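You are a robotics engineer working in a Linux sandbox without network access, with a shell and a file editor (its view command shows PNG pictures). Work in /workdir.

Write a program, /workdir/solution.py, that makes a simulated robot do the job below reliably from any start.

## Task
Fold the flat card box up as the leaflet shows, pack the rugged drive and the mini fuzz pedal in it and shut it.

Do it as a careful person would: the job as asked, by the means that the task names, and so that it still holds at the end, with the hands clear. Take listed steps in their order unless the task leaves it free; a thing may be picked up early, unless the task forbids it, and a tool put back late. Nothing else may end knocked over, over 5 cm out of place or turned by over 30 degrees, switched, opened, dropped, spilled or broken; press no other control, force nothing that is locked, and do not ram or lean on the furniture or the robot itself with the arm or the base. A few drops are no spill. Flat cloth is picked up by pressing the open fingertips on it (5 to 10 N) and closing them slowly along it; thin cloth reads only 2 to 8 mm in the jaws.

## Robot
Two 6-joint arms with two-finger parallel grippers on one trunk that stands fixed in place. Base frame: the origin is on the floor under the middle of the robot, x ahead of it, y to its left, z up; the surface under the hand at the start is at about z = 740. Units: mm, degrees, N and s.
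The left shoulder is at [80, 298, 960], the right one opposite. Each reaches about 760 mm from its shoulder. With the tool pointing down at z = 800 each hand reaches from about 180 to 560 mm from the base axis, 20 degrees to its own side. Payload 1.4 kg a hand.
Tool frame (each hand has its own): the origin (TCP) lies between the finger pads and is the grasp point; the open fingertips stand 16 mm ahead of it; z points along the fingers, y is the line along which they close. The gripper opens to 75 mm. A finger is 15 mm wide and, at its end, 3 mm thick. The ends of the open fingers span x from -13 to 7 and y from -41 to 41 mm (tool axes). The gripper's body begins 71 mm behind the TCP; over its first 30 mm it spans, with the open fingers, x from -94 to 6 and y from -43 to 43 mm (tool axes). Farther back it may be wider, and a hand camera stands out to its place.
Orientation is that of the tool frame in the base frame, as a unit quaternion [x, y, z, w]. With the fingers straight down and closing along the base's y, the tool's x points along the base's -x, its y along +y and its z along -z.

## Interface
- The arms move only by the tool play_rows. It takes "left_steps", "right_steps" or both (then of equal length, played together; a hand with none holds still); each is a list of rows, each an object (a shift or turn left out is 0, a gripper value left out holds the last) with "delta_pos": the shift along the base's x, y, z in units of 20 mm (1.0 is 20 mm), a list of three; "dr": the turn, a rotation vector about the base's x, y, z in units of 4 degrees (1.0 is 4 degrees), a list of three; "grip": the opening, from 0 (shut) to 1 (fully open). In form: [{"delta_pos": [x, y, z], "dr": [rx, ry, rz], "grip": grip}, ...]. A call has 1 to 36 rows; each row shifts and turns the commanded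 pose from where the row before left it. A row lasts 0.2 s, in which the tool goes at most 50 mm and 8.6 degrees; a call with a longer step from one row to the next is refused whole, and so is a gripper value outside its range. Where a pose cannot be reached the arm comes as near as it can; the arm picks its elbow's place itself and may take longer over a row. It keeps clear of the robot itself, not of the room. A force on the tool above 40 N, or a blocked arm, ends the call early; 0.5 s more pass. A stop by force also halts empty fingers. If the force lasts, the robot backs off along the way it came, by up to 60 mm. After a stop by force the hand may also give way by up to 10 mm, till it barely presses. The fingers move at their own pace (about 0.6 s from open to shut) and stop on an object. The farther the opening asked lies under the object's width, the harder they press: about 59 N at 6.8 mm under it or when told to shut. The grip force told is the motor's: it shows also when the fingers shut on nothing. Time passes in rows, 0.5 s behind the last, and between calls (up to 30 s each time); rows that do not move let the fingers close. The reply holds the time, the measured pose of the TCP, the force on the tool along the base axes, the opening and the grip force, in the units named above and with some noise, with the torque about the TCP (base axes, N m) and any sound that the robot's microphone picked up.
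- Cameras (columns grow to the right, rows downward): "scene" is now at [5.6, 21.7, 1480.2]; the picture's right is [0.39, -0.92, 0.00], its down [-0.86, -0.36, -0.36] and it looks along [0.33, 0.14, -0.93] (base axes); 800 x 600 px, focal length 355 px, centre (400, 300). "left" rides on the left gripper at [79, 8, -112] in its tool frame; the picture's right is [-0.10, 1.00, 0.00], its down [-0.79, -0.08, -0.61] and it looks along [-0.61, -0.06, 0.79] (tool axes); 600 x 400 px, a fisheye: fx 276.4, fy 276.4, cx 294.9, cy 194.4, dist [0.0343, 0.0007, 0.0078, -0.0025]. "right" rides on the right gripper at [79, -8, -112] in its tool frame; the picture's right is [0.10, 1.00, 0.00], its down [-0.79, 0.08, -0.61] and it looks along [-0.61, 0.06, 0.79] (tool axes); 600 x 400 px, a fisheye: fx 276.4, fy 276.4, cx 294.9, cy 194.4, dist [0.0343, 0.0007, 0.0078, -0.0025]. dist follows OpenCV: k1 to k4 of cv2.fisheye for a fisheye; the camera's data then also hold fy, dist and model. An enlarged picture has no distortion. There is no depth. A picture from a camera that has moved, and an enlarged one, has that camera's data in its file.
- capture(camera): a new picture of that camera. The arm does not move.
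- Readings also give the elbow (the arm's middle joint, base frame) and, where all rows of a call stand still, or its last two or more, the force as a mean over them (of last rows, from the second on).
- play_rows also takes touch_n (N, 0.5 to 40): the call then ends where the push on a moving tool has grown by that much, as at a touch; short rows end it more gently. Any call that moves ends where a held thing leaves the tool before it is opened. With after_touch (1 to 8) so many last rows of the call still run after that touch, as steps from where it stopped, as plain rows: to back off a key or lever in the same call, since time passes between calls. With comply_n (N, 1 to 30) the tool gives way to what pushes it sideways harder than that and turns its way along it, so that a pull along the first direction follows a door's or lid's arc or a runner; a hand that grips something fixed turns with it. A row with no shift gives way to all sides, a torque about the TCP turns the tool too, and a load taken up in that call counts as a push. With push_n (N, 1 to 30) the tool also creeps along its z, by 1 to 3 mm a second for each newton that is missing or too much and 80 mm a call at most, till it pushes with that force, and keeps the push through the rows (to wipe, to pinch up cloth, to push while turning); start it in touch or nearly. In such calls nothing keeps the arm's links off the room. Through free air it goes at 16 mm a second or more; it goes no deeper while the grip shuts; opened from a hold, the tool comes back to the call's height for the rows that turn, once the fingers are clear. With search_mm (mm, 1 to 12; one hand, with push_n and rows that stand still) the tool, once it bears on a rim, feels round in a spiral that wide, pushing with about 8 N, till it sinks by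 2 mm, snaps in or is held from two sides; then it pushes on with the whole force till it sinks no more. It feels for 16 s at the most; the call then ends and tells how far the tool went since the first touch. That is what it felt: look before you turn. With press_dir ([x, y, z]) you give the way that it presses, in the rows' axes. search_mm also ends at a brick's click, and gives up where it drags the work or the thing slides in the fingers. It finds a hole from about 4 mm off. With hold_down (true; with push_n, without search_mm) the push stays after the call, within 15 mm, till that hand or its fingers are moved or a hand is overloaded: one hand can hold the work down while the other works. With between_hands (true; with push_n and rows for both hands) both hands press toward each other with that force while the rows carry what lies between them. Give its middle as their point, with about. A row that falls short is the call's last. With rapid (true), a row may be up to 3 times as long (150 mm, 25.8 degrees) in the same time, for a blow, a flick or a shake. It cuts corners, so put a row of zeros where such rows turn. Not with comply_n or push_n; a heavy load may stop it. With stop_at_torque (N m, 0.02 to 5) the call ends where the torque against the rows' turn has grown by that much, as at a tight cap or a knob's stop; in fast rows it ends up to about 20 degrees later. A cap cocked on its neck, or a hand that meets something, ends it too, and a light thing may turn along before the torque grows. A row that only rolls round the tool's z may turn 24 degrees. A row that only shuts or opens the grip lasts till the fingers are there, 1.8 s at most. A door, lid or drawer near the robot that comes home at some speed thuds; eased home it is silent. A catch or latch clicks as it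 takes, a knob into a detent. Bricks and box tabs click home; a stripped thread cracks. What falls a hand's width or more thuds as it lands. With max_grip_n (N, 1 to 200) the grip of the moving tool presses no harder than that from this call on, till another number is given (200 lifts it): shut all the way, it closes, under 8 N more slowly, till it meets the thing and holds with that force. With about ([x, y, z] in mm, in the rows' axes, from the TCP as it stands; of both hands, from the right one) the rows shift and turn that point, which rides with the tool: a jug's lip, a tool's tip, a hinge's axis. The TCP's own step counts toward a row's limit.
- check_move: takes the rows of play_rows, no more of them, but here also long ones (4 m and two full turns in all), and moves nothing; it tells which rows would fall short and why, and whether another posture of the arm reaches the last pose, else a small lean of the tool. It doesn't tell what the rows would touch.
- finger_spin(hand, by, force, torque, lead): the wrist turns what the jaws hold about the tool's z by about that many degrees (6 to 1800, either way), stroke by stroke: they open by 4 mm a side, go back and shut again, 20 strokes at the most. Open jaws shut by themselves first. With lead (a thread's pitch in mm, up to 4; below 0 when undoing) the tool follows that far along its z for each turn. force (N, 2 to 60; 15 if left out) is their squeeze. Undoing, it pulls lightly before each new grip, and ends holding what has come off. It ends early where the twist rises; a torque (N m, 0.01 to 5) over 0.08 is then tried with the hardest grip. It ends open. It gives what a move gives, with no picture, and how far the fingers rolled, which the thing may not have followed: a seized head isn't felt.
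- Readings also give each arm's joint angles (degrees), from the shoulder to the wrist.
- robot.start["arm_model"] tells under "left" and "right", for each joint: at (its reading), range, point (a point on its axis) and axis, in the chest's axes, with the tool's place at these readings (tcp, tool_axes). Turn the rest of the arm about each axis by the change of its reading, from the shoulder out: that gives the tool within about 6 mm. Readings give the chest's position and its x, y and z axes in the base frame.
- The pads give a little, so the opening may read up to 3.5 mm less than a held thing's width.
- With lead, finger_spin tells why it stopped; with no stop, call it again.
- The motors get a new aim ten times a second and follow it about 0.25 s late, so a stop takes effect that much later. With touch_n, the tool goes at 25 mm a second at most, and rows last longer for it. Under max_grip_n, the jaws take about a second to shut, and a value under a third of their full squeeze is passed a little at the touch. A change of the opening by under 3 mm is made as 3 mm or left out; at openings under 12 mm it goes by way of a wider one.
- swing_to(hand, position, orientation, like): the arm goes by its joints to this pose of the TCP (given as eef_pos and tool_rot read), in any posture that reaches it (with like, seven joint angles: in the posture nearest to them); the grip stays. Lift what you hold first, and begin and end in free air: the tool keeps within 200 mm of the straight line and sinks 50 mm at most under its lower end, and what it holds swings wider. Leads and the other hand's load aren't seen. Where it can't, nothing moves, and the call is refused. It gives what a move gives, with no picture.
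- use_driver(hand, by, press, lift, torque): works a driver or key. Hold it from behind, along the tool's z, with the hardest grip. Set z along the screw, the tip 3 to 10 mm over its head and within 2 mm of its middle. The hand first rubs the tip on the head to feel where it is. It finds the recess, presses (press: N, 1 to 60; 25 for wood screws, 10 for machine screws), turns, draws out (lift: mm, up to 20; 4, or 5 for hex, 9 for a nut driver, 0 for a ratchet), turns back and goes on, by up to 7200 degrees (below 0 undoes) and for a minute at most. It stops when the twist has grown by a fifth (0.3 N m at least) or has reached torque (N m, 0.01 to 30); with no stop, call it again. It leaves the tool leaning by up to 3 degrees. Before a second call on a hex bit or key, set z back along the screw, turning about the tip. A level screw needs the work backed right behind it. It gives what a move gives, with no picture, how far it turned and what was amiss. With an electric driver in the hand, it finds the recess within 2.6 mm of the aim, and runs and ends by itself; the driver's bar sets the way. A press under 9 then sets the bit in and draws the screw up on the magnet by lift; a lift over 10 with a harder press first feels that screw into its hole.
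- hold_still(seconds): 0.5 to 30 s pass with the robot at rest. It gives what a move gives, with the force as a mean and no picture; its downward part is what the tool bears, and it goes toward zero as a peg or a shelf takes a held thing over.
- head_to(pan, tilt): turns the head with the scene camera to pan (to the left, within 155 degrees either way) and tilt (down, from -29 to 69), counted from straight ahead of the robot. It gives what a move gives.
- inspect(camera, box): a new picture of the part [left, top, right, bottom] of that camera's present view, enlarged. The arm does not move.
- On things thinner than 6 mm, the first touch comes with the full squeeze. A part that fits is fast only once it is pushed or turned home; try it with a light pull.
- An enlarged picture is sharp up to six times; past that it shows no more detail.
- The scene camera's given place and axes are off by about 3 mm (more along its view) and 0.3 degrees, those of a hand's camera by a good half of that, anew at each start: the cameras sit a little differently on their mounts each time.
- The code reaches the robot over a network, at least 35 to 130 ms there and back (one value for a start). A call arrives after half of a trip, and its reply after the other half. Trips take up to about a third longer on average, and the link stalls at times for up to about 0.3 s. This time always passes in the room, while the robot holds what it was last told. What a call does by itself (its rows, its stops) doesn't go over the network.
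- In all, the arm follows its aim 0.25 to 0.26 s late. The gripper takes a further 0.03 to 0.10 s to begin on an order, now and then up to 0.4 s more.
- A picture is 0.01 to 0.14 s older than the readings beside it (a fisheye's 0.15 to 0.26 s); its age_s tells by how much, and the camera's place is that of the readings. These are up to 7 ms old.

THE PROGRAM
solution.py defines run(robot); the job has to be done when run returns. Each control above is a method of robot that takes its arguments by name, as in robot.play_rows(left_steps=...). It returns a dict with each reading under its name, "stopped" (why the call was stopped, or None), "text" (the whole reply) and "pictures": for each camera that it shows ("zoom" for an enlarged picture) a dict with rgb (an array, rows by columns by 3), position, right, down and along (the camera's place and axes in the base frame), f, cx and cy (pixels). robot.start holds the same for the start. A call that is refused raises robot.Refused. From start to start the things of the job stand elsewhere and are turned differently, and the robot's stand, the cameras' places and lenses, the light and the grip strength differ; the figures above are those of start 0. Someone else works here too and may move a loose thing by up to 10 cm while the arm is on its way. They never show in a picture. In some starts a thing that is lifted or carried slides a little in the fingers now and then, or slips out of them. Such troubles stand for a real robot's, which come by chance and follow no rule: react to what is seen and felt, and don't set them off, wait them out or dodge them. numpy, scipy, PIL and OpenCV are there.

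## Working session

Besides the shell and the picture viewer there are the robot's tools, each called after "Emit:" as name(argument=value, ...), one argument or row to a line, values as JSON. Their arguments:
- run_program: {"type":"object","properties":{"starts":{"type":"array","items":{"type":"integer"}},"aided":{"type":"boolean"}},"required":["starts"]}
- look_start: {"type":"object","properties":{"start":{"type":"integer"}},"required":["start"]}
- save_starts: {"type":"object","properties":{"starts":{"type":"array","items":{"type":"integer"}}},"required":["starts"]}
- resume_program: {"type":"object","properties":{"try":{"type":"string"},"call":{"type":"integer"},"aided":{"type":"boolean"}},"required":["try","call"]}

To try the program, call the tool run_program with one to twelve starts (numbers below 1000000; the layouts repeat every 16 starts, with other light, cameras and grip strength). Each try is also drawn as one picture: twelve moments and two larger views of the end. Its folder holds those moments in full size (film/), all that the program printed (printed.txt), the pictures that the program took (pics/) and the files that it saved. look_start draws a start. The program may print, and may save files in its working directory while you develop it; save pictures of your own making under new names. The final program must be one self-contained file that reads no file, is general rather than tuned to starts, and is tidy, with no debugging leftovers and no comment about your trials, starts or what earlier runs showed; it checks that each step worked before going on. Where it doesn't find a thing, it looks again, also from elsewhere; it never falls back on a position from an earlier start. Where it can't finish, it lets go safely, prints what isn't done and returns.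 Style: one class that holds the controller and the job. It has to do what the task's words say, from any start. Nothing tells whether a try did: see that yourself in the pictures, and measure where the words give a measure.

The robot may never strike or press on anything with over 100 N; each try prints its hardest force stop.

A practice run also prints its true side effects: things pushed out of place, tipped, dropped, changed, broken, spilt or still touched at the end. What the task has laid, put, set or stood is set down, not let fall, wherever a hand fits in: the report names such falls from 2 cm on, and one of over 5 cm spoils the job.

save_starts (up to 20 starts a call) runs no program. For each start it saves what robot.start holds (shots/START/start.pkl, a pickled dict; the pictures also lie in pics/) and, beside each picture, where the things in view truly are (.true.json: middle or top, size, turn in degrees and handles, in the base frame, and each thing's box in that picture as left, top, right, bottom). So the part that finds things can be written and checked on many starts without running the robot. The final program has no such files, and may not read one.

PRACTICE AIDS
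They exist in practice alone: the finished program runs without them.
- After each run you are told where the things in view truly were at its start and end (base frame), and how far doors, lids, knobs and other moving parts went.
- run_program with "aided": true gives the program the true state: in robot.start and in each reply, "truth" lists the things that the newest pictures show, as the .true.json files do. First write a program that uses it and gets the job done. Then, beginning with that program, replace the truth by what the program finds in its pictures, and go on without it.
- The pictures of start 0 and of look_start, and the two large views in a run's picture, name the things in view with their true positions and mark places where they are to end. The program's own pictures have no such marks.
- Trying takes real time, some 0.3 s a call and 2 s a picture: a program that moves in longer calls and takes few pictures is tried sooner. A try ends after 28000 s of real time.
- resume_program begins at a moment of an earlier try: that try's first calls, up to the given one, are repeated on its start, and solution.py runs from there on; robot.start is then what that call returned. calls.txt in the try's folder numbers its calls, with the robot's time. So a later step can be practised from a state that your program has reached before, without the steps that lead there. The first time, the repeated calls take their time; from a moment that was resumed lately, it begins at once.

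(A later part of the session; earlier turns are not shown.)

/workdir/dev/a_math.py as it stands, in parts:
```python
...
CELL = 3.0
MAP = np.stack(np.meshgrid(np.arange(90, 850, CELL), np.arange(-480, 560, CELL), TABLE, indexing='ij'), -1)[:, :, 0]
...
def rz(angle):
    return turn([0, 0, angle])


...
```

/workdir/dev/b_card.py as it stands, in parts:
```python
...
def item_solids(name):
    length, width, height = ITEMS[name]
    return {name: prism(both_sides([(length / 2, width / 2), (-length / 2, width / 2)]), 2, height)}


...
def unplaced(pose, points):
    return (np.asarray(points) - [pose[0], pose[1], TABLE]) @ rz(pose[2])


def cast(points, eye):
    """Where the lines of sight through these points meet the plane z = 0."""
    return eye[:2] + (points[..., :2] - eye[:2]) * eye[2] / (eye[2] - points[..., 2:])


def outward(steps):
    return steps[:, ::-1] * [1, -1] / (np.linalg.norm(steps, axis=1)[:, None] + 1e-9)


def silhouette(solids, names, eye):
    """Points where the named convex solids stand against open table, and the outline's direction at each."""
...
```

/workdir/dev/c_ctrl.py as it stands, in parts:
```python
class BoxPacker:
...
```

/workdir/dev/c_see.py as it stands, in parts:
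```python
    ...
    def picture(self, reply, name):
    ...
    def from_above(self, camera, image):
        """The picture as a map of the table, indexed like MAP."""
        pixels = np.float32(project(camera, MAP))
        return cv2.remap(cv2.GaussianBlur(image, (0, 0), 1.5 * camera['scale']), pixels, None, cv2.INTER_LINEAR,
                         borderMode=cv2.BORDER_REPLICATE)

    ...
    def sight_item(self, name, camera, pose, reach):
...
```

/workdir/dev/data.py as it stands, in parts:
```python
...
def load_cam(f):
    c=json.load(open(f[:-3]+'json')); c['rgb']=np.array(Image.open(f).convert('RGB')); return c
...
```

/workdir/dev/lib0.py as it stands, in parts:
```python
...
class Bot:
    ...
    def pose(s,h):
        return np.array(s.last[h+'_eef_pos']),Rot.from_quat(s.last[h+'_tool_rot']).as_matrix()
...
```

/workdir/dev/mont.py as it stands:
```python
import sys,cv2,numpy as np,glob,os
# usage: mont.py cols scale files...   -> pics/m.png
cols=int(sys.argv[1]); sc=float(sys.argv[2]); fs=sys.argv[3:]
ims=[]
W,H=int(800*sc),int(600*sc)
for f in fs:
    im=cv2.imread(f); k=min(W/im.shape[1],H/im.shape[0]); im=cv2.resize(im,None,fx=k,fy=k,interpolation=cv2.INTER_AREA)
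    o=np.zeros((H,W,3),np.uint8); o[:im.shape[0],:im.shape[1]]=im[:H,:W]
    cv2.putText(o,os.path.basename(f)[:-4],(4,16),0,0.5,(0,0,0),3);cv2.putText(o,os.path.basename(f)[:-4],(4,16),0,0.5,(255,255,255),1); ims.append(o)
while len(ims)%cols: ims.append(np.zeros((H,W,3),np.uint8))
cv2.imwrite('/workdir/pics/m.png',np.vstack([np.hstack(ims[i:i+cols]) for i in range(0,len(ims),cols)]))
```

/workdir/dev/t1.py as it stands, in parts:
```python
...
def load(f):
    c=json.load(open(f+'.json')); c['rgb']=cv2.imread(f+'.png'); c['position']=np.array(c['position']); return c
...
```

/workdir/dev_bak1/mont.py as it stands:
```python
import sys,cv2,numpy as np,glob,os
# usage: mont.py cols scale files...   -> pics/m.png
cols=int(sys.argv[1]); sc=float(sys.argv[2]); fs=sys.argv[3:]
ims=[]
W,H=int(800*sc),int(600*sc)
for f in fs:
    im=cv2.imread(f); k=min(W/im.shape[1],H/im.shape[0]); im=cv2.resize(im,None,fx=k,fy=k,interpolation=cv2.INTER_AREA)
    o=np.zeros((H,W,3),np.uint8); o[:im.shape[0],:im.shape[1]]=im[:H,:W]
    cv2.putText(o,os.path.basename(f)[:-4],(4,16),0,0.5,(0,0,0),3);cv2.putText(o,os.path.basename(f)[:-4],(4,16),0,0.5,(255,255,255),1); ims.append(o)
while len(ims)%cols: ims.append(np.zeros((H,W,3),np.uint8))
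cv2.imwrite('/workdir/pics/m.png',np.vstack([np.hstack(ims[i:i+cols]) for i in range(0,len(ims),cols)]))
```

```bash
cd /workdir && cat dev/c_ctrl.py; cat /tmp/t24.py; cat dev/data.py
```

```text
class BoxPacker:
    def __init__(self, robot):
        self.robot = robot
        self.now = robot.start
        self.clicks = 0
        self.aim = {hand: self.read_pose(hand) for hand in HANDS}
        self.opening = {hand: 75.0 for hand in HANDS}
        self.push = {hand: np.zeros(3) for hand in HANDS}
        self.planned, self.commanded, self.sent = {}, {}, {}
        self.way = {hand: np.zeros(6) for hand in HANDS}
        self.drag = {hand: np.ones(6) for hand in HANDS}
        self.doubt = {hand: np.diag([0.3] * 3 + [0.01] * 3 + [0.1**2] * 6) for hand in HANDS}
        self.eased = {hand: True for hand in HANDS}
        self.errors = {hand: np.zeros(15) for hand in HANDS}
        self.sightings = {hand: [] for hand in HANDS}
        self.scene_shift = np.zeros(3)
        self.overview = self.box = self.bench = self.room = self.edge = None
        self.items = {}
        self.folds = {name: 0.0 for name in PANELS if name != 'floor'}

    # ---- readings

    def call(self, name, **arguments):
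        reply = getattr(self.robot, name)(**arguments)
        if 'left_eef_pos' in reply:
            self.now = reply
        self.clicks += reply['text'].count('click')
        return reply

    def read_pose(self, hand):
        return np.array(self.now[hand + '_eef_pos']), Rotation.from_quat(self.now[hand + '_tool_rot']).as_matrix()

    def joints(self, hand):
        told = np.delete(self.now[hand + '_joint angles'], 2)
        fine = inverse(hand, *self.read_pose(hand))
        return fine if np.all(abs(fine - told) < 1) else told

    def true_tcp(self, hand, q, way, errors):
        tcp, axes = forward(hand, q + errors[:6] - BACKLASH * way)
        return tcp + errors[6:9], axes

    def tip(self, hand):
        """Where the point between the fingertips truly is, and the tool's axes."""
        tcp, axes = self.true_tcp(hand, self.joints(hand), self.way[hand], self.errors[hand])
        return tcp + axes @ TCP_TO_TIP, axes

    def joints_for(self, hand, tip, axes):
        errors = self.errors[hand]
        return inverse(hand, tip - axes @ TCP_TO_TIP - errors[6:9], axes) - errors[:6]

    def reaches(self, hand, tip, axes, margin=3):
        q = self.joints_for(hand, tip, axes)
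        return bool(np.all(q > JOINT_LOW + margin) and np.all(q < JOINT_HIGH - margin) and q[2] > 22 + 2 * margin
                    and body_gap(tip, axes) > 2 * margin)

    def clears_robot(self, hand, points):
        """Ask whether the open hand keeps clear of the robot through these waypoints, with some mm to spare."""
        poses = [self.aim[hand]] + [forward(hand, self.joints_for(hand, point['at'] - [7, 0, 0], point['axes']))
                                    for point in points]
        rows = [dict(delta_pos=((at - last) / 20).tolist(), dr=(turn_of(axes @ old.T) / 4).tolist(), grip=1)
                for (last, old), (at, axes) in zip(poses, poses[1:])]
        return 'fall short' not in self.call('check_move', **{hand + '_steps': rows})['text']

    def bearing(self, hand, at):
        return atand(at[1] - SIGN[hand] * 300, at[0] - 60)

    def stretch(self, hand, at):
        return np.hypot(at[1] - SIGN[hand] * 300, at[0] - 60)

    def leaning(self, hand, points, least=0):
        """The tool leaning along the arm just enough to reach all these points."""
        bearing = self.bearing(hand, np.mean(points, 0))
        for tilt in range(least, 51, 5):
            axes = lean(tilt, bearing, bearing)
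            if all(self.reaches(hand, point, axes, 7) for point in points):
                return axes
        return None

    def stretched(self, hand, at, axes):
        """The tool's axes, leant a little along the arm if the point is otherwise just too far."""
        for tilt in range(9):
            leant = turn(rz(self.bearing(hand, at)) @ [0, -tilt, 0]) @ axes
            if self.joints_for(hand, at, leant)[2] > JOINT_LOW[2] + 4:
                return leant
        return axes

    # ---- motion

    def lead(self, hand, q, way, push):
        """How far each joint's command must lie ahead of it to overcome its friction and to give the push."""
        ahead = friction(q) * self.drag[hand] * way
        if push.any():
            ahead += np.degrees(np.degrees(jacobian(hand, q).T @ push) / 1000 / STIFFNESS)
        return ahead

    def learn(self, hand, wanted, way):
        """Kalman update of the commanded pose and the joints' friction from where a free move ended."""
        q = self.joints(hand)
        tcp, axes = forward(hand, q)
        ahead = [forward(hand, q + step) for step in 0.01 * np.eye(6)]
        rates = np.array([np.r_[at - tcp, turn_of(turned @ axes.T)] for at, turned in ahead]).T / 0.01
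        slid = abs(way) == 1
        model = np.c_[np.linalg.inv(rates), -np.diag(friction(q) * way)][slid]
        noise = np.diag(np.array([0.12, 0.2, 0.25, 0.3, 0.2, 0.2])[slid]**2)
        gain = self.doubt[hand] @ model.T @ np.linalg.inv(model @ self.doubt[hand] @ model.T + noise)
        change = gain @ np.clip(q - wanted, -2.5, 2.5)[slid]
        self.doubt[hand] -= gain @ model @ self.doubt[hand]
        self.aim[hand] = self.aim[hand][0] + change[:3], turn(change[3:6]) @ self.aim[hand][1]
        self.drag[hand] += change[6:]

    def move(self, speed=40, spin=25, free=False, by_joints=False, squeeze=200, **paths):
        """Take the hands through their waypoints together; speed and spin are in mm and degrees a second.

        A waypoint holds any of: at (fingertip), axes, gap (opening, mm) and push (force, N)."""
        paths = {hand: path if isinstance(path, list) else [path] for hand, path in paths.items()}
        state, track = {}, {hand: [] for hand in paths}
        for hand in paths:
            at, axes = self.planned[hand][:2] if self.push[hand].any() else self.tip(hand)
            state[hand] = dict(at=at, axes=axes, gap=self.opening[hand], push=self.push[hand])
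        for k in range(max(map(len, paths.values()))):
            goals = {hand: {**state[hand], **(path[k] if k < len(path) else {})} for hand, path in paths.items()}
            seconds = 0
            for hand, goal in goals.items():
                goal['axes'] = self.stretched(hand, goal['at'], goal['axes'])
                seconds = max(seconds, np.linalg.norm(goal['at'] - state[hand]['at']) / speed, goal.pop('seconds', 0),
                              np.linalg.norm(turn_of(goal['axes'] @ state[hand]['axes'].T)) / spin,
                              abs(goal['gap'] - state[hand]['gap']) / 100,
                              np.linalg.norm(goal['push'] - state[hand]['push']) / 25)
            count = max(1, int(np.ceil(seconds / 0.2 - 0.2)))
            for hand, goal in goals.items():
                old = state[hand]
                swing = turn_of(goal['axes'] @ old['axes'].T)
                ends = [self.joints_for(hand, end['at'], end['axes']) for end in (old, goal)]
                for part in np.arange(1, count + 1) / count:
                    at, gap, push = (old[key] + part * (goal[key] - old[key]) for key in ('at', 'gap', 'push'))
                    q = (ends[0] + part * (ends[1] - ends[0]) if by_joints
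                         else self.joints_for(hand, at, turn(part * swing) @ old['axes']))
                    if not (np.all(q > JOINT_LOW - 2) and np.all(q < JOINT_HIGH + 2)):
                        raise RuntimeError(f'the {hand} hand does not reach {np.round(at)} {q}')
                    track[hand].append((q, gap, push))
            state = goals
        for steps in track.values():
            steps += steps[-1:] * (2 if speed > 80 else 1 if free else 0)
        try:
            self.play(track, free, squeeze)
        except RuntimeError:
            self.push = {hand: np.zeros(3) for hand in HANDS}
            raise
        for hand, goal in state.items():
            self.planned[hand] = goal['at'], goal['axes'], track[hand][-1][0]
            if len({gap for _, gap, _ in track[hand][-3:]}) == 1:
                self.await_fingers(hand)

    def await_fingers(self, hand):
        """Wait while the fingers are neither at their opening nor pressing on anything."""
        for _ in range(4):
            if abs(self.width(hand) - self.opening[hand]) > 4 and self.now[hand + '_finger_force'] < 1:
                self.note('AWAIT', hand, self.width(hand), self.opening[hand])
                self.call('hold_still', seconds=0.5)

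    def play(self, track, free, squeeze):
        """Send joint tracks as rows, each joint led by its friction. An idle arm is eased into its friction."""
        commands, ends = {}, {}
        count = max(map(len, track.values()))
        for hand in HANDS:
            q = self.joints(hand)
            if hand in track:
                slack, way = self.way[hand], np.zeros(6)
                last = q - BACKLASH * slack
                if self.push[hand].any():
                    last, way = self.planned[hand][2], slack * (not self.eased[hand])
                commands[hand] = []
                for q, gap, push in track[hand]:
                    way, slack = (np.clip(old + (q - last) / 0.08, -1, 1) for old in (way, slack))
                    last, motor = q, q + BACKLASH * slack
                    commands[hand].append((motor + self.lead(hand, q, way, push), gap))
                ends[hand] = motor, way
                self.way[hand], self.push[hand], self.eased[hand] = slack, push, False
            elif not self.eased[hand]:
                commands[hand] = [(q + self.lead(hand, q, np.zeros(6), self.push[hand]), self.opening[hand])] * count
                self.eased[hand] = True
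        self.commanded.update({hand: commands[hand][-1] for hand in commands})
        if self.send(commands, squeeze, 0 if free else 2) and free:
            for hand in ends:
                self.learn(hand, *ends[hand])

    def rows_for(self, commands):
        """The rows that take the commanded poses through these joint angles, and which command each row serves."""
        rows, served = {hand: [] for hand in commands}, []
        for k, together in enumerate(zip(*commands.values())):
            steps = {}
            for hand, (q, gap) in zip(commands, together):
                tcp, axes = forward(hand, np.clip(q, JOINT_LOW + 0.5, JOINT_HIGH - 0.5))
                while body_gap(tcp + axes @ TCP_TO_TIP, axes, max(gap, self.opening[hand])) < 5:
                    tcp[0] += 1
                steps[hand] = tcp - self.aim[hand][0], turn_of(axes @ self.aim[hand][1].T), gap
                self.aim[hand] = tcp, axes
            parts = 1 + int(max(max(np.linalg.norm(shift) / 49, np.linalg.norm(swing) / 8.5)
                                for shift, swing, _ in steps.values()))
            for hand, (shift, swing, gap) in steps.items():
                row = dict(delta_pos=(shift / parts / 20).tolist(), dr=(swing / parts / 4).tolist())
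                if gap != self.sent.get(hand):
                    row['grip'] = float(np.clip(gap / 75, 0, 1))
                    self.opening[hand] = self.sent[hand] = gap
                rows[hand] += [row] * parts
            served += [k] * parts
        return rows, served

    def send(self, commands, squeeze, jolts):
        """Play joint commands, going on after so many stops by force; tells whether all went as commanded."""
        rows, served = self.rows_for(commands)
        whole = True
        for first in range(0, len(served), 36):
            reply = self.call('play_rows', max_grip_n=squeeze,
                              **{hand + '_steps': rows[hand][first:first + 36] for hand in rows})
            if reply['stopped']:
                for hand in HANDS:
                    self.aim[hand], self.eased[hand] = self.read_pose(hand), False
                    self.doubt[hand] += np.diag([30.0] * 3 + [1.0] * 3 + [0] * 6)
                self.sent = {}
                # Card that gives way in the jaws also counts as a lost thing; callers check their grip themselves.
                jolts -= 'left the tool' not in reply['stopped']
                if jolts < 0:
                    raise RuntimeError(reply['stopped'])
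                row = re.search(r'row (\d+)', reply['stopped'])
                done = served[min(first + (int(row[1]) if row else 36), len(served)) - 1]
                rest = {hand: commands.get(hand, [self.commanded[hand]] * (served[-1] + 1))[done:] for hand in HANDS}
                self.send({hand: [(q, steps[0][1]) for q in np.linspace(self.joints(hand), steps[0][0], 5)[1:-1]] + steps
                           for hand, steps in rest.items()}, squeeze, jolts)
                return False
            for hand in rows:
                self.doubt[hand] += np.diag([0.15] * 3 + [0.001] * 3 + [0] * 6)
                if hand + ' hand out of reach' in reply['text']:
                    self.anchor(hand)
                    whole = False
        return whole

    def anchor(self, hand):
        """After rows that fell short the commanded pose is unknown: command the present one outright."""
        tcp, axes = self.aim[hand] = self.read_pose(hand)
        self.eased[hand], self.sent = False, {}
        try:
            self.call('swing_to', hand=hand, position=tcp.tolist(), like=list(self.now[hand + '_joint angles']),
                      orientation=Rotation.from_matrix(axes).as_quat().tolist())
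        except self.robot.Refused:
            self.doubt[hand] += np.diag([100.0] * 3 + [9.0] * 3 + [0] * 6)

    def go(self, hand, at, axes, gap=None, speed=60, spin=30, by_joints=False, within=None, push=None):
        """Move through free air; with within, correct until the fingertip is that near."""
        point = dict(at=np.asarray(at, float), axes=axes, gap=self.opening[hand] if gap is None else gap,
                     push=np.zeros(3))
        self.move(speed, spin, True, by_joints, **{hand: dict(point)})
        for _ in range(3 if within else 0):
            if np.linalg.norm(self.tip(hand)[0] - at) < within:
                break
            self.move(speed, spin, True, **{hand: dict(point, seconds=0.4)})

    def follow(self, hand, points, within=3.5, most=6, speed=20):
        """Go through waypoints against a load, pushing up to most N harder where the fingertip stays behind."""
        extra = 0
        for point in points:
            way = point.pop('way', point['push'])
            way = way / np.linalg.norm(way)
            for _ in range(4):
                self.move(speed, **{hand: dict(point, push=point['push'] + extra * way)})
                lack = (point['at'] + FLEX * self.push[hand] - self.tip(hand)[0]) @ way
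                extra = np.clip(extra + np.clip(0.2 * lack, -1.5, 1.5), 0.5 - point['push'] @ way, most)
                if lack < within:
                    break

    def travel(self, **spots):
        self.move(150, 40, True, True, **spots)

    def rise(self, hand, height=85):
        """Take the push off and go straight up, drawing in as far as the arm's reach needs."""
        at, axes = self.tip(hand)
        above = np.r_[at[:2], max(at[2], TABLE + height)]
        for _ in range(20):
            if not self.joints_for(hand, above, axes)[2] > 24:
                above -= rz(self.bearing(hand, at)) @ [5, 0, 0]
        self.move(80, 25, **{hand: [dict(at=at, axes=axes, push=0 * UP), dict(at=above)]})

    def width(self, hand):
        return self.now[hand + '_gripper_width']

    def park(self, *hands):
        self.move(200, 40, True, True, **{hand: dict(at=PARKED[hand], axes=DOWN) for hand in hands})

    def let_go(self, hand):
        """Open the jaws, and draw them off a panel that they held."""
        at, axes = self.tip(hand)
        path = [dict(gap=min(self.width(hand) + 35, 75)), dict(seconds=0.4)]
        if self.width(hand) < 12 and self.reaches(hand, at - 45 * axes[:, 2], axes, 0):
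            path.append(dict(at=at - 45 * axes[:, 2], push=0 * UP))
        if 1 < self.width(hand) < 70:
            self.move(**{hand: path})

    def withdraw(self, height=110):
        """Let go, rise clear and take both hands out of the head's view."""
        busy = [hand for hand in HANDS if np.linalg.norm(self.tip(hand)[0] - PARKED[hand]) > 60]
        for hand in sorted(busy, key=lambda name: -self.push[name][2]):
            self.let_go(hand)
            self.rise(hand, height)
            self.park(hand)

    # ---- the box's frame

    def on_box(self, x, y, z=0.0):
        return placed(self.box, [x, y, z])

    def in_box(self, point):
        return unplaced(self.box, point)

    def fingertip(self, hand, finger):
        at, axes = self.tip(hand)
        return self.in_box(at + finger * self.width(hand) / 2 * axes[:, 1])

    def spot(self, at, axes, gap=0, finger=0, push=(0, 0, 0), **more):
        """A waypoint from the box's frame; finger +1 or -1 puts that one of the open fingers at the point."""
        axes = rz(self.box[2]) @ axes
        return dict(at=self.on_box(*at) - finger * gap / 2 * axes[:, 1], axes=axes, gap=gap,
                    push=rz(self.box[2]) @ push, **more)

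import glob,json,pickle,sys
exec(''.join(open(f).read() for f in sorted(glob.glob('/workdir/dev/[a-e]_*.py'))))
np.set_printoptions(precision=2,suppress=True)
BoxPacker.note=lambda s,*a: print(*a)
def cam(p):
    c=json.load(open(p+'.json')); c['rgb']=cv2.imread(p+'.png')[...,::-1]; return c
c=cam('/workdir/runs/119_start24/pics/005_scene'); print({k:v for k,v in c.items() if k!='rgb'})
im=c['rgb'][250:380,390:560]; cv2.imwrite('/workdir/pics/m.png',cv2.resize(im[...,::-1],None,fx=5,fy=5,interpolation=cv2.INTER_NEAREST))
# dataset helper: exec after the sources
import pickle,glob,json,os
from PIL import Image
np.set_printoptions(precision=1, suppress=True, linewidth=220)
NAME={'front wall':'front','wall top':'top','inner wall':'inner','back wall':'back','lid flap':'flap','left lid wing':'left wing','right lid wing':'right wing'}
def load_cam(f):
    c=json.load(open(f[:-3]+'json')); c['rgb']=np.array(Image.open(f).convert('RGB')); return c
def shots(run):
    d=glob.glob(f'/workdir/runs/{run}*')[0]; S=pickle.load(open(d+'/shots.pkl','rb'))
    fs=[f for f in sorted(glob.glob(d+'/pics/*.png'),key=lambda f:int(os.path.basename(f).split('_')[0]))][-len(S):]
    for s,f in zip(S,fs):
        s['file']=f; s['st']=pickle.loads(s['state']); T=s['st']['truth']
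        s['folds']={NAME.get(k[14:],k[14:]):t['now'] for k,t in T.items() if 'now' in t and k.startswith('flat card box')}
        t=T['flat card box']; s['box']=np.array([*t['centre'][:2],t['yaw']+90])+s['st'].get('off',0)
    return S
def shot(run,num): return [s for s in shots(run) if os.path.basename(s['file']).startswith(f'{num}_')][0]
```

```bash
cd /workdir && python3 /tmp/t24.py >/dev/null; cat dev/c_take.py; cat dev/b_card.py
```

```text
    # ---- the two items

    def grasp(self, pose, pitch, up=0.0, gap=0):
        """The waypoint for holding an item that lies at this pose."""
        return dict(at=placed(pose, [pitch / 8, 0, 5 + up]), axes=lean(pitch, pose[2], pose[2]), gap=gap)

    def grasp_cost(self, hand, pose, pitch, margin=3):
        """How near the fingers' bulge and the hand's camera come to other things; infinite out of reach."""
        if not all(self.reaches(hand, point['at'], point['axes'], margin) and body_gap(point['at'], point['axes'], 75) > 2 * margin
                   for point in (self.grasp(pose, pitch, up) for up in (0, 62))):
            return np.inf
        camera = ry(-pitch) @ [-79, 0, 128]
        *bulge, behind = sample(self.room, on_map(placed(pose, [*product((35, 65), (-50, 0, 50), [0]), camera])))
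        return 4 * max(12 - min(bulge), 0) + max(25 - behind, 0) * np.clip(112 - camera[2], 0, 15) / 10

    def grasps(self, name):
        """The ways to take an item, as cost, hand, pose and pitch, the best first."""
        ways = []
        for hand, flip, pitch in product(HANDS, (0, 180), range(-4, 41, 4)):
            pose = self.items[name] + [0, 0, flip]
            across = SIGN[hand] * (self.bench[1] - pose[1]) > 0
            cost = self.grasp_cost(hand, pose, pitch) + abs(pitch - 12) + 15 * across
            if cost < 90 and (pose[0] > 320 or self.clears_robot(hand, [self.grasp(pose, pitch, up) for up in (62, 0)])):
                ways.append((cost, hand, pose, pitch))
        return sorted(ways, key=lambda way: way[0])

    def legs(self, poses, pitch, low):
        """The waypoints for carrying an item through these poses: low over open table, else over the things."""
        points, last = [], None
        for start, goal in zip(poses, poses[1:]):
            height = low if sample(self.room, on_map(np.linspace(start, goal, 20)[2:])).min() > 48 else OVER_THINGS
            points += [self.grasp(pose, pitch, height) for pose in (start, goal)[height == last:]]
            last = height
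        return points

    def carry(self, name, hand, start, pitch, way, height, floor=0):
        """Take an item along the way's poses and set it down at the last; tells whether it got there."""
        def facing(pose):
            bearing = self.bearing(hand, pose)
            return np.r_[pose[:2], bearing + wrap(pose[2] - bearing)]

        def held():
            return abs(self.width(hand) - ITEMS[name][1]) < 4 and self.now[hand + '_finger_force'] > 10

        def set_down(pose, level):
            self.go(hand, **self.grasp(pose, pitch, level + 8), speed=40, within=2)
            self.move(20, **{hand: [self.grasp(pose, pitch, level - 1), dict(seconds=0.4),
                                    dict(gap=ITEMS[name][1] + 14), dict(seconds=0.6)]})
            self.rise(hand, 65)
        self.travel(**{hand: self.grasp(start, pitch, 62, 75)})
        seen = self.sight_item(name, self.hand_view(hand), start, 130)
        change = self.items[name] - start
        change[2] = wrap(change[2], 180)
        if not seen or abs(change).max() > 12:
            return False
        start = facing(start + change)
        self.go(hand, **self.grasp(start, pitch, 32, 75), within=3)
        self.move(40, 25, True, **{hand: self.grasp(start, pitch, 0, 75)})
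        self.move(**{hand: [self.grasp(start, pitch), dict(seconds=0.6)]})
        if not held():
            return False
        try:
            self.move(100, 35, True, True, **{hand: self.legs([start, *way], pitch, height)})
            if held():
                self.go(hand, **self.grasp(way[-1], pitch, height - 4), within=3)
        except RuntimeError:
            self.travel(**{hand: self.grasp(start, pitch, OVER_THINGS)})
            set_down(start, 0)
            raise
        if not held():
            return False
        set_down(way[-1], floor)
        self.items[name] = way[-1]
        return True

    def room_for(self, name):
        """How much room an item has at each place of the table."""
        others = covered([self.item_area(other) for other in ITEMS if other != name]
                         + [placed(self.box, corners) for corners in box_solids(self.folds).values()])
        return np.min([self.room, distances(~others), MAP[..., 0] - self.edge + 35], 0)

    def slide(self, name):
        """Slide an item that no hand can grasp to a handier place, with the fingertips on its middle."""
        def cost(goal):
            return (max(self.stretch(hand, goal) - 440, 0) + max(300 - goal[0], 0)
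                    + 2 * max(55 - sample(room, on_map(goal[None]))[0], 0))
        at, room = placed(self.items[name], [0, 0, ITEMS[name][2] + 2]), self.room_for(name)
        hand = 'left' if at[1] > 0 else 'right'
        goal = min((at + rz(heading) @ [far, 0, 0] for heading in range(0, 360, 15) for far in (35, 70)), key=cost)
        axes = self.leaning(hand, [at, at + 50 * UP, goal], 10)
        if axes is None or goal[0] < self.edge + 30:
            raise RuntimeError(f'the {name} is out of reach')
        self.note('slide', at, goal, cost(goal))
        self.travel(**{hand: dict(at=at + 50 * UP, axes=axes, gap=0)})
        self.go(hand, at + 8 * UP, axes, within=4)
        pull = 3.5 * (goal - at) / np.linalg.norm(goal - at) - 6 * UP
        self.move(30, **{hand: [dict(at=at, push=-6 * UP), dict(push=pull), dict(at=goal), dict(push=-2 * UP)]})

    def blank_way(self):
        """The poses through which the blank slides to the bench."""
        change = self.bench - self.box
        return np.linspace(self.box, self.bench, int(max(np.linalg.norm(change[:2]) / 20, abs(change[2]) / 8)) + 2)

    def work_area(self):
        hull = np.concatenate(list(box_solids({}).values()))
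        return covered([placed(self.bench, ELBOW_ROOM)] + [placed(pose, hull) for pose in self.blank_way()], 5)

    def in_the_way(self, name):
        return bool((covered([self.item_area(name)]) & self.work_area()).any())

    def free_places(self, name, hand):
        """The places beside the work area where this hand could lay an item, as cost and pose, the best first."""
        room = np.minimum(self.room_for(name), distances(~self.work_area()) + 6)
        places = []
        for x, y, _ in MAP[::3, ::3][room[::3, ::3] > 50]:
            stretch = self.stretch(hand, (x, y))
            if SIGN[hand] * (y - self.bench[1]) < 0 or not 150 < stretch < 600 or x < 250:
                continue
            way = np.linspace(self.items[name][:2], (x, y), 30)
            blocked = np.mean(sample(self.room, on_map(way)) < 3)
            cost = np.linalg.norm(way[-1] - way[0]) * (0.05 + 0.4 * blocked) + max(stretch - 470, 0) / 4 + max(285 - x, 0)
            for swing in range(-60, 61, 20):
                pose = np.array([x, y, self.bearing(hand, (x, y)) + swing])
                least = sample(room, on_map(placed(pose, [[-25, 0, 0], [25, 0, 0]]))).min()
                if least > 48:
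                    places.append((cost + 3 * max(58 - least, 0) + abs(swing) / 10, pose))
        return sorted(places, key=lambda place: place[0])[:150]

    def set_aside(self, name):
        places, least, plan = {hand: self.free_places(name, hand) for hand in HANDS}, np.inf, None
        for cost, hand, start, pitch in self.grasps(name):
            for more, goal in places[hand]:
                total = cost + more + (self.grasp_cost(hand, goal, pitch, 6) if cost + more < least else 0)
                if total < least:
                    least, plan = total, (hand, start, pitch, [goal])
        self.note('aside', name, least, plan)
        if plan:
            self.carry(name, *plan, 42)
        else:
            self.slide(name)

    def is_packed(self, name):
        return bool((abs(self.in_box(self.item_area(name))[:, :2] - [5, 0]) < [57, 76]).all())

    def pack(self, name):
        goal = np.r_[self.on_box(5, {'drive': 31, 'pedal': -38}[name])[:2], self.box[2]]
        plans = [grasp for grasp in self.grasps(name) if self.grasp_cost(grasp[1], goal, grasp[3]) < np.inf]
        if not plans:
            self.slide(name)
            return
        _, hand, start, pitch = plans[0]
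        self.note('pack', name, _, hand, start, pitch)
        beside = np.r_[self.on_box(-15, SIGN[hand] * 150)[:2], self.box[2]]
        if self.carry(name, hand, start, pitch, [beside, goal], 54, CARD):
            self.move(80, **{hand: self.grasp(beside, pitch, 70, 75)})

# The blank, in the box's frame: x from the floor's middle toward the lid, y to the left, z up.
def both_sides(half):
    return half + [(x, -y) for x, y in half[::-1]]


def blank_panels():
    """name: (parent, point on the crease, axis of the crease, outline)."""
    panels = {
        'floor': (None, None, None, both_sides([(66.6, 91.4), (-66.6, 91.4)])),
        'front': ('floor', (-66.6, 0), (0, 1), both_sides([(-66.6, 93.4), (-110.5, 93.4)])),
        'top': ('front', (-109.8, 0), (0, 1), both_sides([(-110.5, 89.5), (-116.4, 89.5)])),
        'inner': ('top', (-116.4, 0), (0, 1), both_sides([(-116.4, 89.3), (-157.7, 86.4)])),
        'back': ('floor', (66.6, 0), (0, -1), both_sides([(110.5, 92), (66.6, 92)])),
        'lid': ('back', (109.6, 0), (0, -1), both_sides([(233.6, 88), (110.5, 88)])),
        'flap': ('lid', (232.6, 0), (0, -1), both_sides([(268.6, 72), (233.6, 83)])),
    }
    for hand, s in SIGN.items():
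        def own(outline):
            return [(x, s * y) for x, y in outline[::s]]
        panels[hand + ' tab'] = ('inner', (-157.7, 0), (0, 1), own(
            [(-157.7, 68), (-160.7, 66), (-160.7, 35), (-157.7, 33)]))
        panels[hand + ' side'] = ('floor', (0, s * 91.4), (s, 0), own(
            [(64, 91.4), (64, 135), (-64, 135), (-64, 91.4)]))
        panels[hand + ' front ear'] = (hand + ' side', (-63.1, 0), (0, 1), own(
            [(-64, 95), (-64, 133.4), (-99.5, 133.4), (-119.3, 123), (-119.3, 95)]))
        panels[hand + ' back ear'] = (hand + ' side', (63.1, 0), (0, -1), own(
            [(115, 95), (115, 123), (94.5, 133.4), (64, 133.4), (64, 95)]))
        panels[hand + ' wing'] = ('lid', (0, s * 87.1), (s, 0), own(
            [(227.5, 87.1), (214, 122.6), (156, 122.6), (145, 118), (134, 112), (124.5, 104), (118.5, 95),
             (116.5, 87.1)]))
    return panels


PANELS = blank_panels()
LID = ('back', 'lid', 'flap', 'left wing', 'right wing')
FRONT = ('front', 'top', 'inner', 'left tab', 'right tab')
TRAY = ('floor', 'front', 'left side', 'right side')
FLUTE = 7.66
ITEMS = {'drive': (95, 53, 17), 'pedal': (92, 40, 20)}


def folded(name, folds, points=(0, 0, 0)):
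    """Where points of a panel, given as on the flat blank, lie with these fold angles; and the panel's axes."""
    points, axes = np.asarray(points, float), np.eye(3)
    while name != 'floor':
        parent, crease, axis, _ = PANELS[name]
        swing, pivot = turn(folds.get(name, 0) * np.array([*axis, 0])), np.array([*crease, CARD / 2])
        points, axes, name = (points - pivot) @ swing.T + pivot, swing @ axes, parent
    return points, axes


def prism(outline, *heights):
    return np.array([(x, y, z) for x, y in outline for z in heights], float)


def box_solids(folds):
    return {name: folded(name, folds, prism(panel[3], 0, CARD))[0] for name, panel in PANELS.items()}


def item_solids(name):
    length, width, height = ITEMS[name]
    return {name: prism(both_sides([(length / 2, width / 2), (-length / 2, width / 2)]), 2, height)}


def placed(pose, points):
    """From the frame of a thing at pose (x, y, heading) on the table into the base frame."""
    return np.asarray(points) @ rz(pose[2]).T + [pose[0], pose[1], TABLE]


def unplaced(pose, points):
    return (np.asarray(points) - [pose[0], pose[1], TABLE]) @ rz(pose[2])


def cast(points, eye):
    """Where the lines of sight through these points meet the plane z = 0."""
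    return eye[:2] + (points[..., :2] - eye[:2]) * eye[2] / (eye[2] - points[..., 2:])


def outward(steps):
    return steps[:, ::-1] * [1, -1] / (np.linalg.norm(steps, axis=1)[:, None] + 1e-9)


def silhouette(solids, names, eye):
    """Points where the named convex solids stand against open table, and the outline's direction at each."""
    rims = {name: corners[cv2.convexHull(np.float32(cast(corners, eye)), returnPoints=False)[:, 0]]
            for name, corners in solids.items()}
    points, ways = [], []
    for name in names:
        for a, b in zip(rims[name], np.roll(rims[name], -1, 0)):
            length = np.linalg.norm(b - a)
            for run in np.arange(2.5, length - 2, 4):
                ways.append((b - a) / length)
                points.append(a + run * ways[-1])
    points, ways = np.array(points), np.array(ways)
    flat = cast(points, eye)
    beside = flat + np.array([1, 4, 7])[:, None, None] * outward(cast(points + ways, eye) - flat)
    clear = np.ones(len(points), bool)
    for rim in rims.values():
        rim = cast(rim, eye)
        normals = outward(np.roll(rim, -1, 0) - rim)
        clear &= (beside @ normals.T > (rim * normals).sum(1)).any(2).all(0)
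    return points[clear], ways[clear]


def finger_reach(axes, way, depth):
    """How far the shut fingers stand out from their tip along a direction, within depth of the tip."""
    return max((axes @ [x, y, -up]) @ way for up in (0, depth)
               for x in (6.2 + 0.07 * up, -6.2 - 0.7 * up) for y in (3 + 0.3 * up, -3 - 0.3 * up))


def lean(tilt, toward, spin=0):
    """Tool axes: spun about the vertical, then tilted so that the fingers point toward that heading."""
    return rz(toward) @ ry(-tilt) @ rz(spin - toward) @ DOWN

BENCH = np.array([398.0, 72, 0])
OVER_THINGS = 100
ELBOW_ROOM = prism(both_sides([(125, 150), (45, 195), (0, 195), (-45, 195), (-125, 150)]), 0)
# Postures from which a hand sights the blank: place over the bench, then tilt, roll and spin of the tool.
VIEWS = ((0, 70, 130, 20, 0, 0), (20, 70, 80, 25, -25, 80), (40, 20, 70, 40, 0, 0), (0, 0, 80, 30, 15, -80),
         (-20, 90, 60, 10, -20, 30), (40, 60, 70, 20, 20, -30), (-50, 40, 70, 10, -15, -40), (60, 60, 70, 30, 10, 60))
```

View /workdir/pics/m.png

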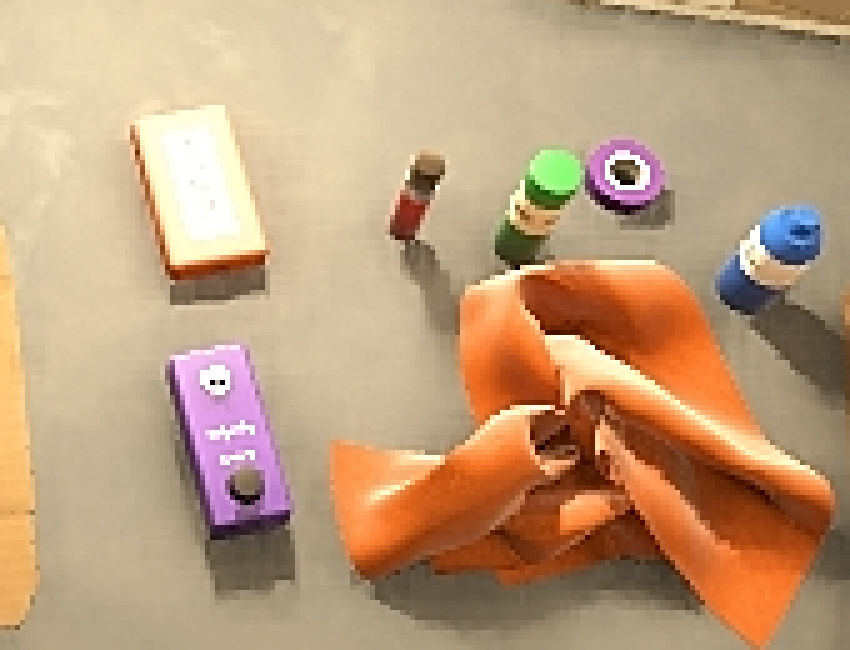

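```bash
cd /workdir && ls runs/119_start24/pics | grep png; grep item runs/119_start24/log.txt; ls shots | head -50; ls shots/24 shots/24/pics; cat dev/ed.py; cat dev/a_math.py | head -50
```

```text
000_left.png
000_right.png
000_scene.png
003_scene.png
004_zoom.png
005_scene.png
006_zoom.png
007_scene.png
008_zoom.png
011_right.png
016_right.png
021_left.png
026_left.png
6 item drive [ 293.1 -133.4  -76.3] 34 2.3
8 item drive [ 292.6 -133.2  -75.7] 34 2.0
11 item drive [ 298.6 -134.3  -90.7] 29 1.3
15 item drive [ 354. -249.   18.] 0 0.0
19 item drive [120. 168.  -9.] 0 0.0
23 item drive [594.2 202.1 -14.3] 35 1.4
24 EXC [('experiment', 1768), ('job', 1740), ('survey', 1490), ('find_item', 849)] RuntimeError('the drive is not to be seen')
0
1
10
11
12
13
14
15
16
17
18
19
2
20
21
22
23
24
25
26
27
28
29
3
30
31
32
33
34
35
4
5
6
7
8
9
shots/24:
pics
start.pkl

shots/24/pics:
000_left.json
000_left.png
000_left.true.json
000_right.json
000_right.png
000_right.true.json
000_scene.json
000_scene.png
000_scene.true.json
def sub(f,*pairs):
    p=f'/workdir/dev/{f}.py'; s=open(p).read()
    for a,b in zip(pairs[::2],pairs[1::2]):
        assert s.count(a)==1,(f,s.count(a),a)
        s=s.replace(a,b)
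    open(p,'w').write(s)
def method(f,name,new):
    import re
    p=f'/workdir/dev/{f}.py'; s=open(p).read()
    a=s.index(f'    def {name}(self'); m=re.search(r'\n    (def |# ----)',s[a+5:]); b=a+5+m.start()+1 if m else len(s)
    open(p,'w').write(s[:a]+(new.strip('\n')+'\n'+('\n' if m else '') if new else '')+s[b:])
import re
from itertools import product

import cv2
import numpy as np
from scipy.ndimage import gaussian_filter1d, map_coordinates
from scipy.optimize import least_squares
from scipy.spatial.transform import Rotation

TABLE = 740.0
CARD = 3.0
HANDS = ('left', 'right')
SIGN = {'left': 1, 'right': -1}
OTHER = {'left': 'right', 'right': 'left'}
UP = np.array([0.0, 0.0, 1.0])
DOWN = np.diag([-1.0, 1.0, -1.0])
MIRROR = np.diag([1.0, -1.0, 1.0])
PARKED = {hand: np.array([250.0, s * 380, 960]) for hand, s in SIGN.items()}

# The grid on which pictures are laid out as a map of the table.
CELL = 3.0
MAP = np.stack(np.meshgrid(np.arange(90, 850, CELL), np.arange(-480, 560, CELL), TABLE, indexing='ij'), -1)[:, :, 0]

# The arm: six joints in degrees, the right arm being the mirror image of the left one.
JOINT_LOW = np.array([-148.0, -88, 19, -88, 2, -118])
JOINT_HIGH = np.array([173.0, 118, 175, 88, 178, 118])
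STIFFNESS = np.array([80.0, 80, 80, 10, 10, 10])
BACKLASH = np.array([0.18, 0.07, 0.0, 0.14, 0.15, 0.14])
WRIST_TO_TCP = np.array([44.0, 0.0, 166.3])
TCP_TO_TIP = np.array([-3.0, 0.0, 16.0])
FLEX = np.array([0.3, 0.3, 0.15])
HAND_HULL = np.array([[89, 0, -145, 29], [-55, 0, -205, 48], [0, 50, -97, 18], [0, -50, -97, 18], [-82, 0, -105, 45],
                      [4, 0, 0, 23], [-3, 0, -56, 34], [0, 35, -99, 18],
                      [4, 0, 0, 23], [-3, 0, -56, 34], [0, -35, -99, 18]])
BODY_CORNER = np.array([146.0, 859.0])


def turn(vector):
    """Rotation matrix of a rotation vector in degrees."""
    return cv2.Rodrigues(np.radians(np.asarray(vector, float)))[0]


def turn_of(matrix):
    return Rotation.from_matrix(matrix).as_rotvec(degrees=True)


def rx(angle):
    return turn([angle, 0, 0])
```

```bash
cd /workdir; python3 dev/mont.py 2 0.8 runs/119_start24/pics/011_right.png runs/119_start24/pics/016_right.png runs/119_start24/pics/004_zoom.png runs/119_start24/pics/026_left.png; cat shots/24/pics/000_scene.true.json | head -c 900
```

```text
{"time_s": 0.0, "things": [{"name": "flat card box", "centre": [286.0, 208.0, 741.0], "size": [183.0, 133.0, 3.0], "yaw": -75.0, "tilt": 0, "foot_top_z": [740.0, 743.0], "box": [366, 250, 451, 317]}, {"name": "rugged drive", "centre": [450.0, 7.0, 749.0], "size": [54.0, 96.0, 18.0], "yaw": -69.0, "tilt": 0, "foot_top_z": [740.0, 758.0], "box": [497, 256, 524, 294]}, {"name": "flat card box inside", "top": [288.0, 209.0, 743.0], "size": [156.0, 96.0], "yaw": -75.0}, {"name": "mini fuzz pedal", "centre": [310.0, -26.0, 756.0], "size": [40.0, 92.0, 33.0], "yaw": 112.0, "tilt": 0, "foot_top_z": [740.0, 773.0], "box": [483, 304, 507, 345]}, {"name": "flat card box left back ear", "centre": [341.0, 340.0, 741.0], "handles": [[360.0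, 337.0, 741.0]], "moves": "turns", "axis": [0.27, -0.96, 0.0], "pivot": [317.0, 335.0, 741.0], "now": 0.0, "shut_open": [90.0, 0.0], "box": [371, 232, 390, 250]}, {
```

View /workdir/pics/m.png

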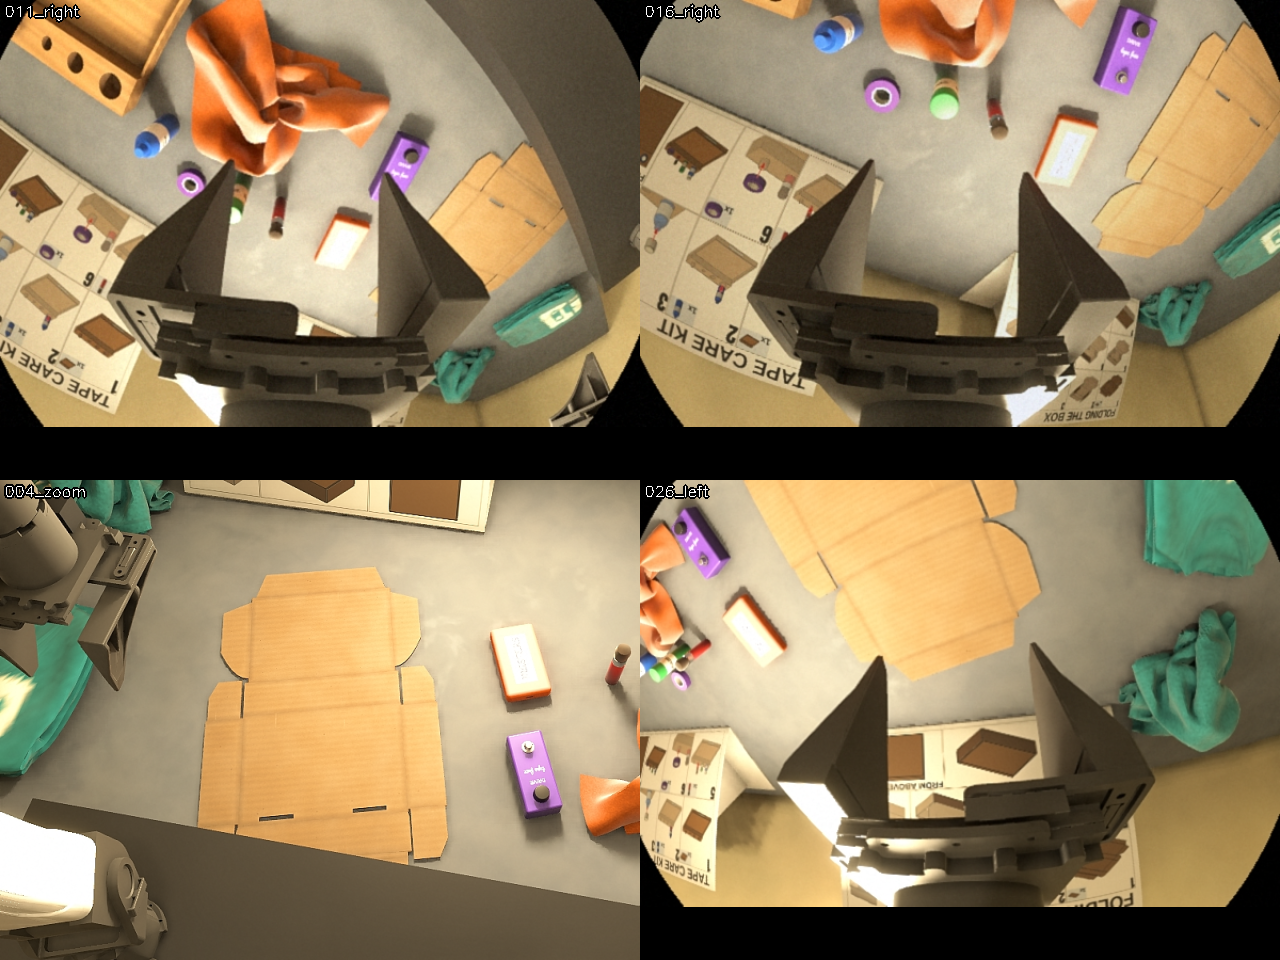

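```bash
cd /workdir && cat > /tmp/t25.py <<'EOF'
import glob,json,pickle,sys
exec(''.join(open(f).read() for f in sorted(glob.glob('/workdir/dev/[a-e]_*.py'))))
exec(open('/workdir/dev/data.py').read())
BoxPacker.note=lambda s,*a: print(*a)
class R: start=pickle.load(open('/workdir/shots/24/start.pkl','rb'))
b=BoxPacker(R)
def pic(f): return b.picture({'pictures':{'x':load_cam(f)}},'x')
def scoremap(camera,tint,solids,names,pose,sweep=90):
    slopes = np.array(np.gradient(b.from_above(camera, camera[tint])))
    slopes /= np.linalg.norm(slopes, axis=0) + 0.03
    out=[]
    hs=pose[2] + np.arange(-sweep, sweep + 1, 3)
    for heading in hs:
        eye = unplaced([*pose[:2], heading], camera['position'])
        points, ways = silhouette(solids, names, eye)
        flat = cast(points, eye)
        normals = outward(cast(points + ways, eye) - flat)
        cells = np.rint(rz(heading)[:2, :2] @ flat.T / CELL).astype(int)
        half, scores = abs(cells).max(), 0
        for slope, parts in zip(slopes, rz(heading)[:2, :2] @ normals.T):
            kernel = np.zeros((2 * half + 1,) * 2, np.float32)
            np.add.at(kernel, tuple(cells + half), -parts / len(parts))
            scores += cv2.filter2D(slope, -1, kernel)
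        out.append(scores)
    out=np.array(out); return out.max(0),hs[out.argmax(0)]
def peaks(S,H,n=5):
    S=S.copy(); o=[]
    for _ in range(n):
        i=np.unravel_index(S.argmax(),S.shape); o.append((round(float(S[i]),2),np.r_[MAP[i][:2],H[i]])); S[np.linalg.norm(MAP-MAP[i],axis=2)<45]=-9
    return o
if __name__=='__main__':
  for f in ('005_scene','004_zoom','011_right','016_right','026_left'):
    c=pic(f'/workdir/runs/119_start24/pics/{f}.png'); s=item_solids('drive')
    print(f,peaks(*scoremap(c,'drive',s,s,np.array([440.,0,0]))))
    b.sight_item('drive',c,np.array([450,7,21.]),30)
  c=pic('/workdir/runs/119_start24/pics/005_scene.png')
  cv2.imwrite('/workdir/pics/m.png',cv2.resize(np.clip(c['drive'][250:380,390:560]*110,0,255),None,fx=5,fy=5,interpolation=cv2.INTER_NEAREST))
EOF
python3 /tmp/t25.py
```

```text
005_scene [(0.67, array([ 291., -132.,  -81.])), (0.66, array([ 441., -387.,  -90.])), (0.6, array([ 441., -435.,  -90.])), (0.58, array([ 402., -261.,   60.])), (0.53, array([ 312., -267.,   48.]))]
item drive [452.    9.2  23.5] 53 0.44069600737982695
004_zoom [(0.62, array([ 291., -135.,  -81.])), (0.58, array([699., 498.,  21.])), (0.57, array([ 303., -189.,  -81.])), (0.56, array([ 330., -354.,  -81.])), (0.56, array([ 321., -303.,  -81.]))]
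item drive [451.    7.5  21.2] 52 -0.7827298341614777
011_right [(0.67, array([ 414., -471.,  -90.])), (0.61, array([ 291., -138.,  -90.])), (0.6, array([ 237., -312.,   33.])), (0.59, array([ 420., -420.,   84.])), (0.58, array([ 396., -261.,   57.]))]
item drive [471.2  -2.6  14.8] 51 -0.7166285722431078
016_right [(0.62, array([471.,  15.,  15.])), (0.57, array([ 387., -390.,    3.])), (0.52, array([ 141., -171.,   27.])), (0.52, array([ 384., -240.,   24.])), (0.51, array([ 264., -438.,   21.]))]
item drive [468.   12.1  15.9] 50 -0.5753676145873929
026_left [(0.56, array([ 402., -174.,    9.])), (0.52, array([297., -78., -90.])), (0.51, array([ 294., -126.,   81.])), (0.5, array([ 363., -318.,   75.])), (0.5, array([735., 165.,  -9.]))]
item drive [459.    2.4  19.3] 47 0.6770891487482444[ WARN:0@6.532] global loadsave.cpp:1063 imwrite_ Unsupported depth image for selected encoder is fallbacked to CV_8U.
```

View /workdir/pics/m.png

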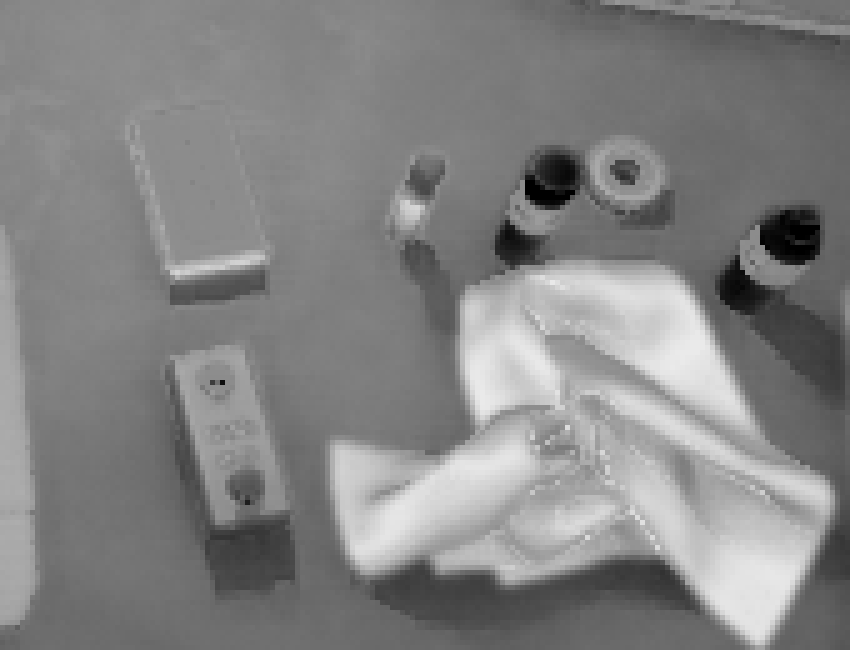

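Emit:
save_starts(
  starts=[36,37,38,39,40,41,42,43,44,45,46,47,48,49,50,51,52,53,54,55],
)

```text
shots/36: start.pkl, pics/000_scene.true.json, pics/000_right.true.json, pics/000_left.true.json
shots/37: start.pkl, pics/000_scene.true.json, pics/000_right.true.json, pics/000_left.true.json
shots/38: start.pkl, pics/000_scene.true.json, pics/000_right.true.json, pics/000_left.true.json
shots/39: start.pkl, pics/000_scene.true.json, pics/000_right.true.json, pics/000_left.true.json
shots/40: start.pkl, pics/000_scene.true.json, pics/000_right.true.json, pics/000_left.true.json
shots/41: start.pkl, pics/000_scene.true.json, pics/000_right.true.json, pics/000_left.true.json
shots/42: start.pkl, pics/000_scene.true.json, pics/000_right.true.json, pics/000_left.true.json
shots/43: start.pkl, pics/000_scene.true.json, pics/000_right.true.json, pics/000_left.true.json
shots/44: start.pkl, pics/000_scene.true.json, pics/000_right.true.json, pics/000_left.true.json
shots/45: start.pkl, pics/000_scene.true.json, pics/000_right.true.json, pics/000_left.true.json
shots/46: start.pkl, pics/000_scene.true.json, pics/000_right.true.json, pics/000_left.true.json
shots/47: start.pkl, pics/000_scene.true.json, pics/000_right.true.json, pics/000_left.true.json
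shots/48: start.pkl, pics/000_scene.true.json, pics/000_right.true.json, pics/000_left.true.json
shots/49: start.pkl, pics/000_scene.true.json, pics/000_right.true.json, pics/000_left.true.json
shots/50: start.pkl, pics/000_scene.true.json, pics/000_right.true.json, pics/000_left.true.json
shots/51: start.pkl, pics/000_scene.true.json, pics/000_right.true.json, pics/000_left.true.json
shots/52: start.pkl, pics/000_scene.true.json, pics/000_right.true.json, pics/000_left.true.json
shots/53: start.pkl, pics/000_scene.true.json, pics/000_right.true.json, pics/000_left.true.json
shots/54: start.pkl, pics/000_scene.true.json, pics/000_right.true.json, pics/000_left.true.json
shots/55: start.pkl, pics/000_scene.true.json, pics/000_right.true.json, pics/000_left.true.json
```

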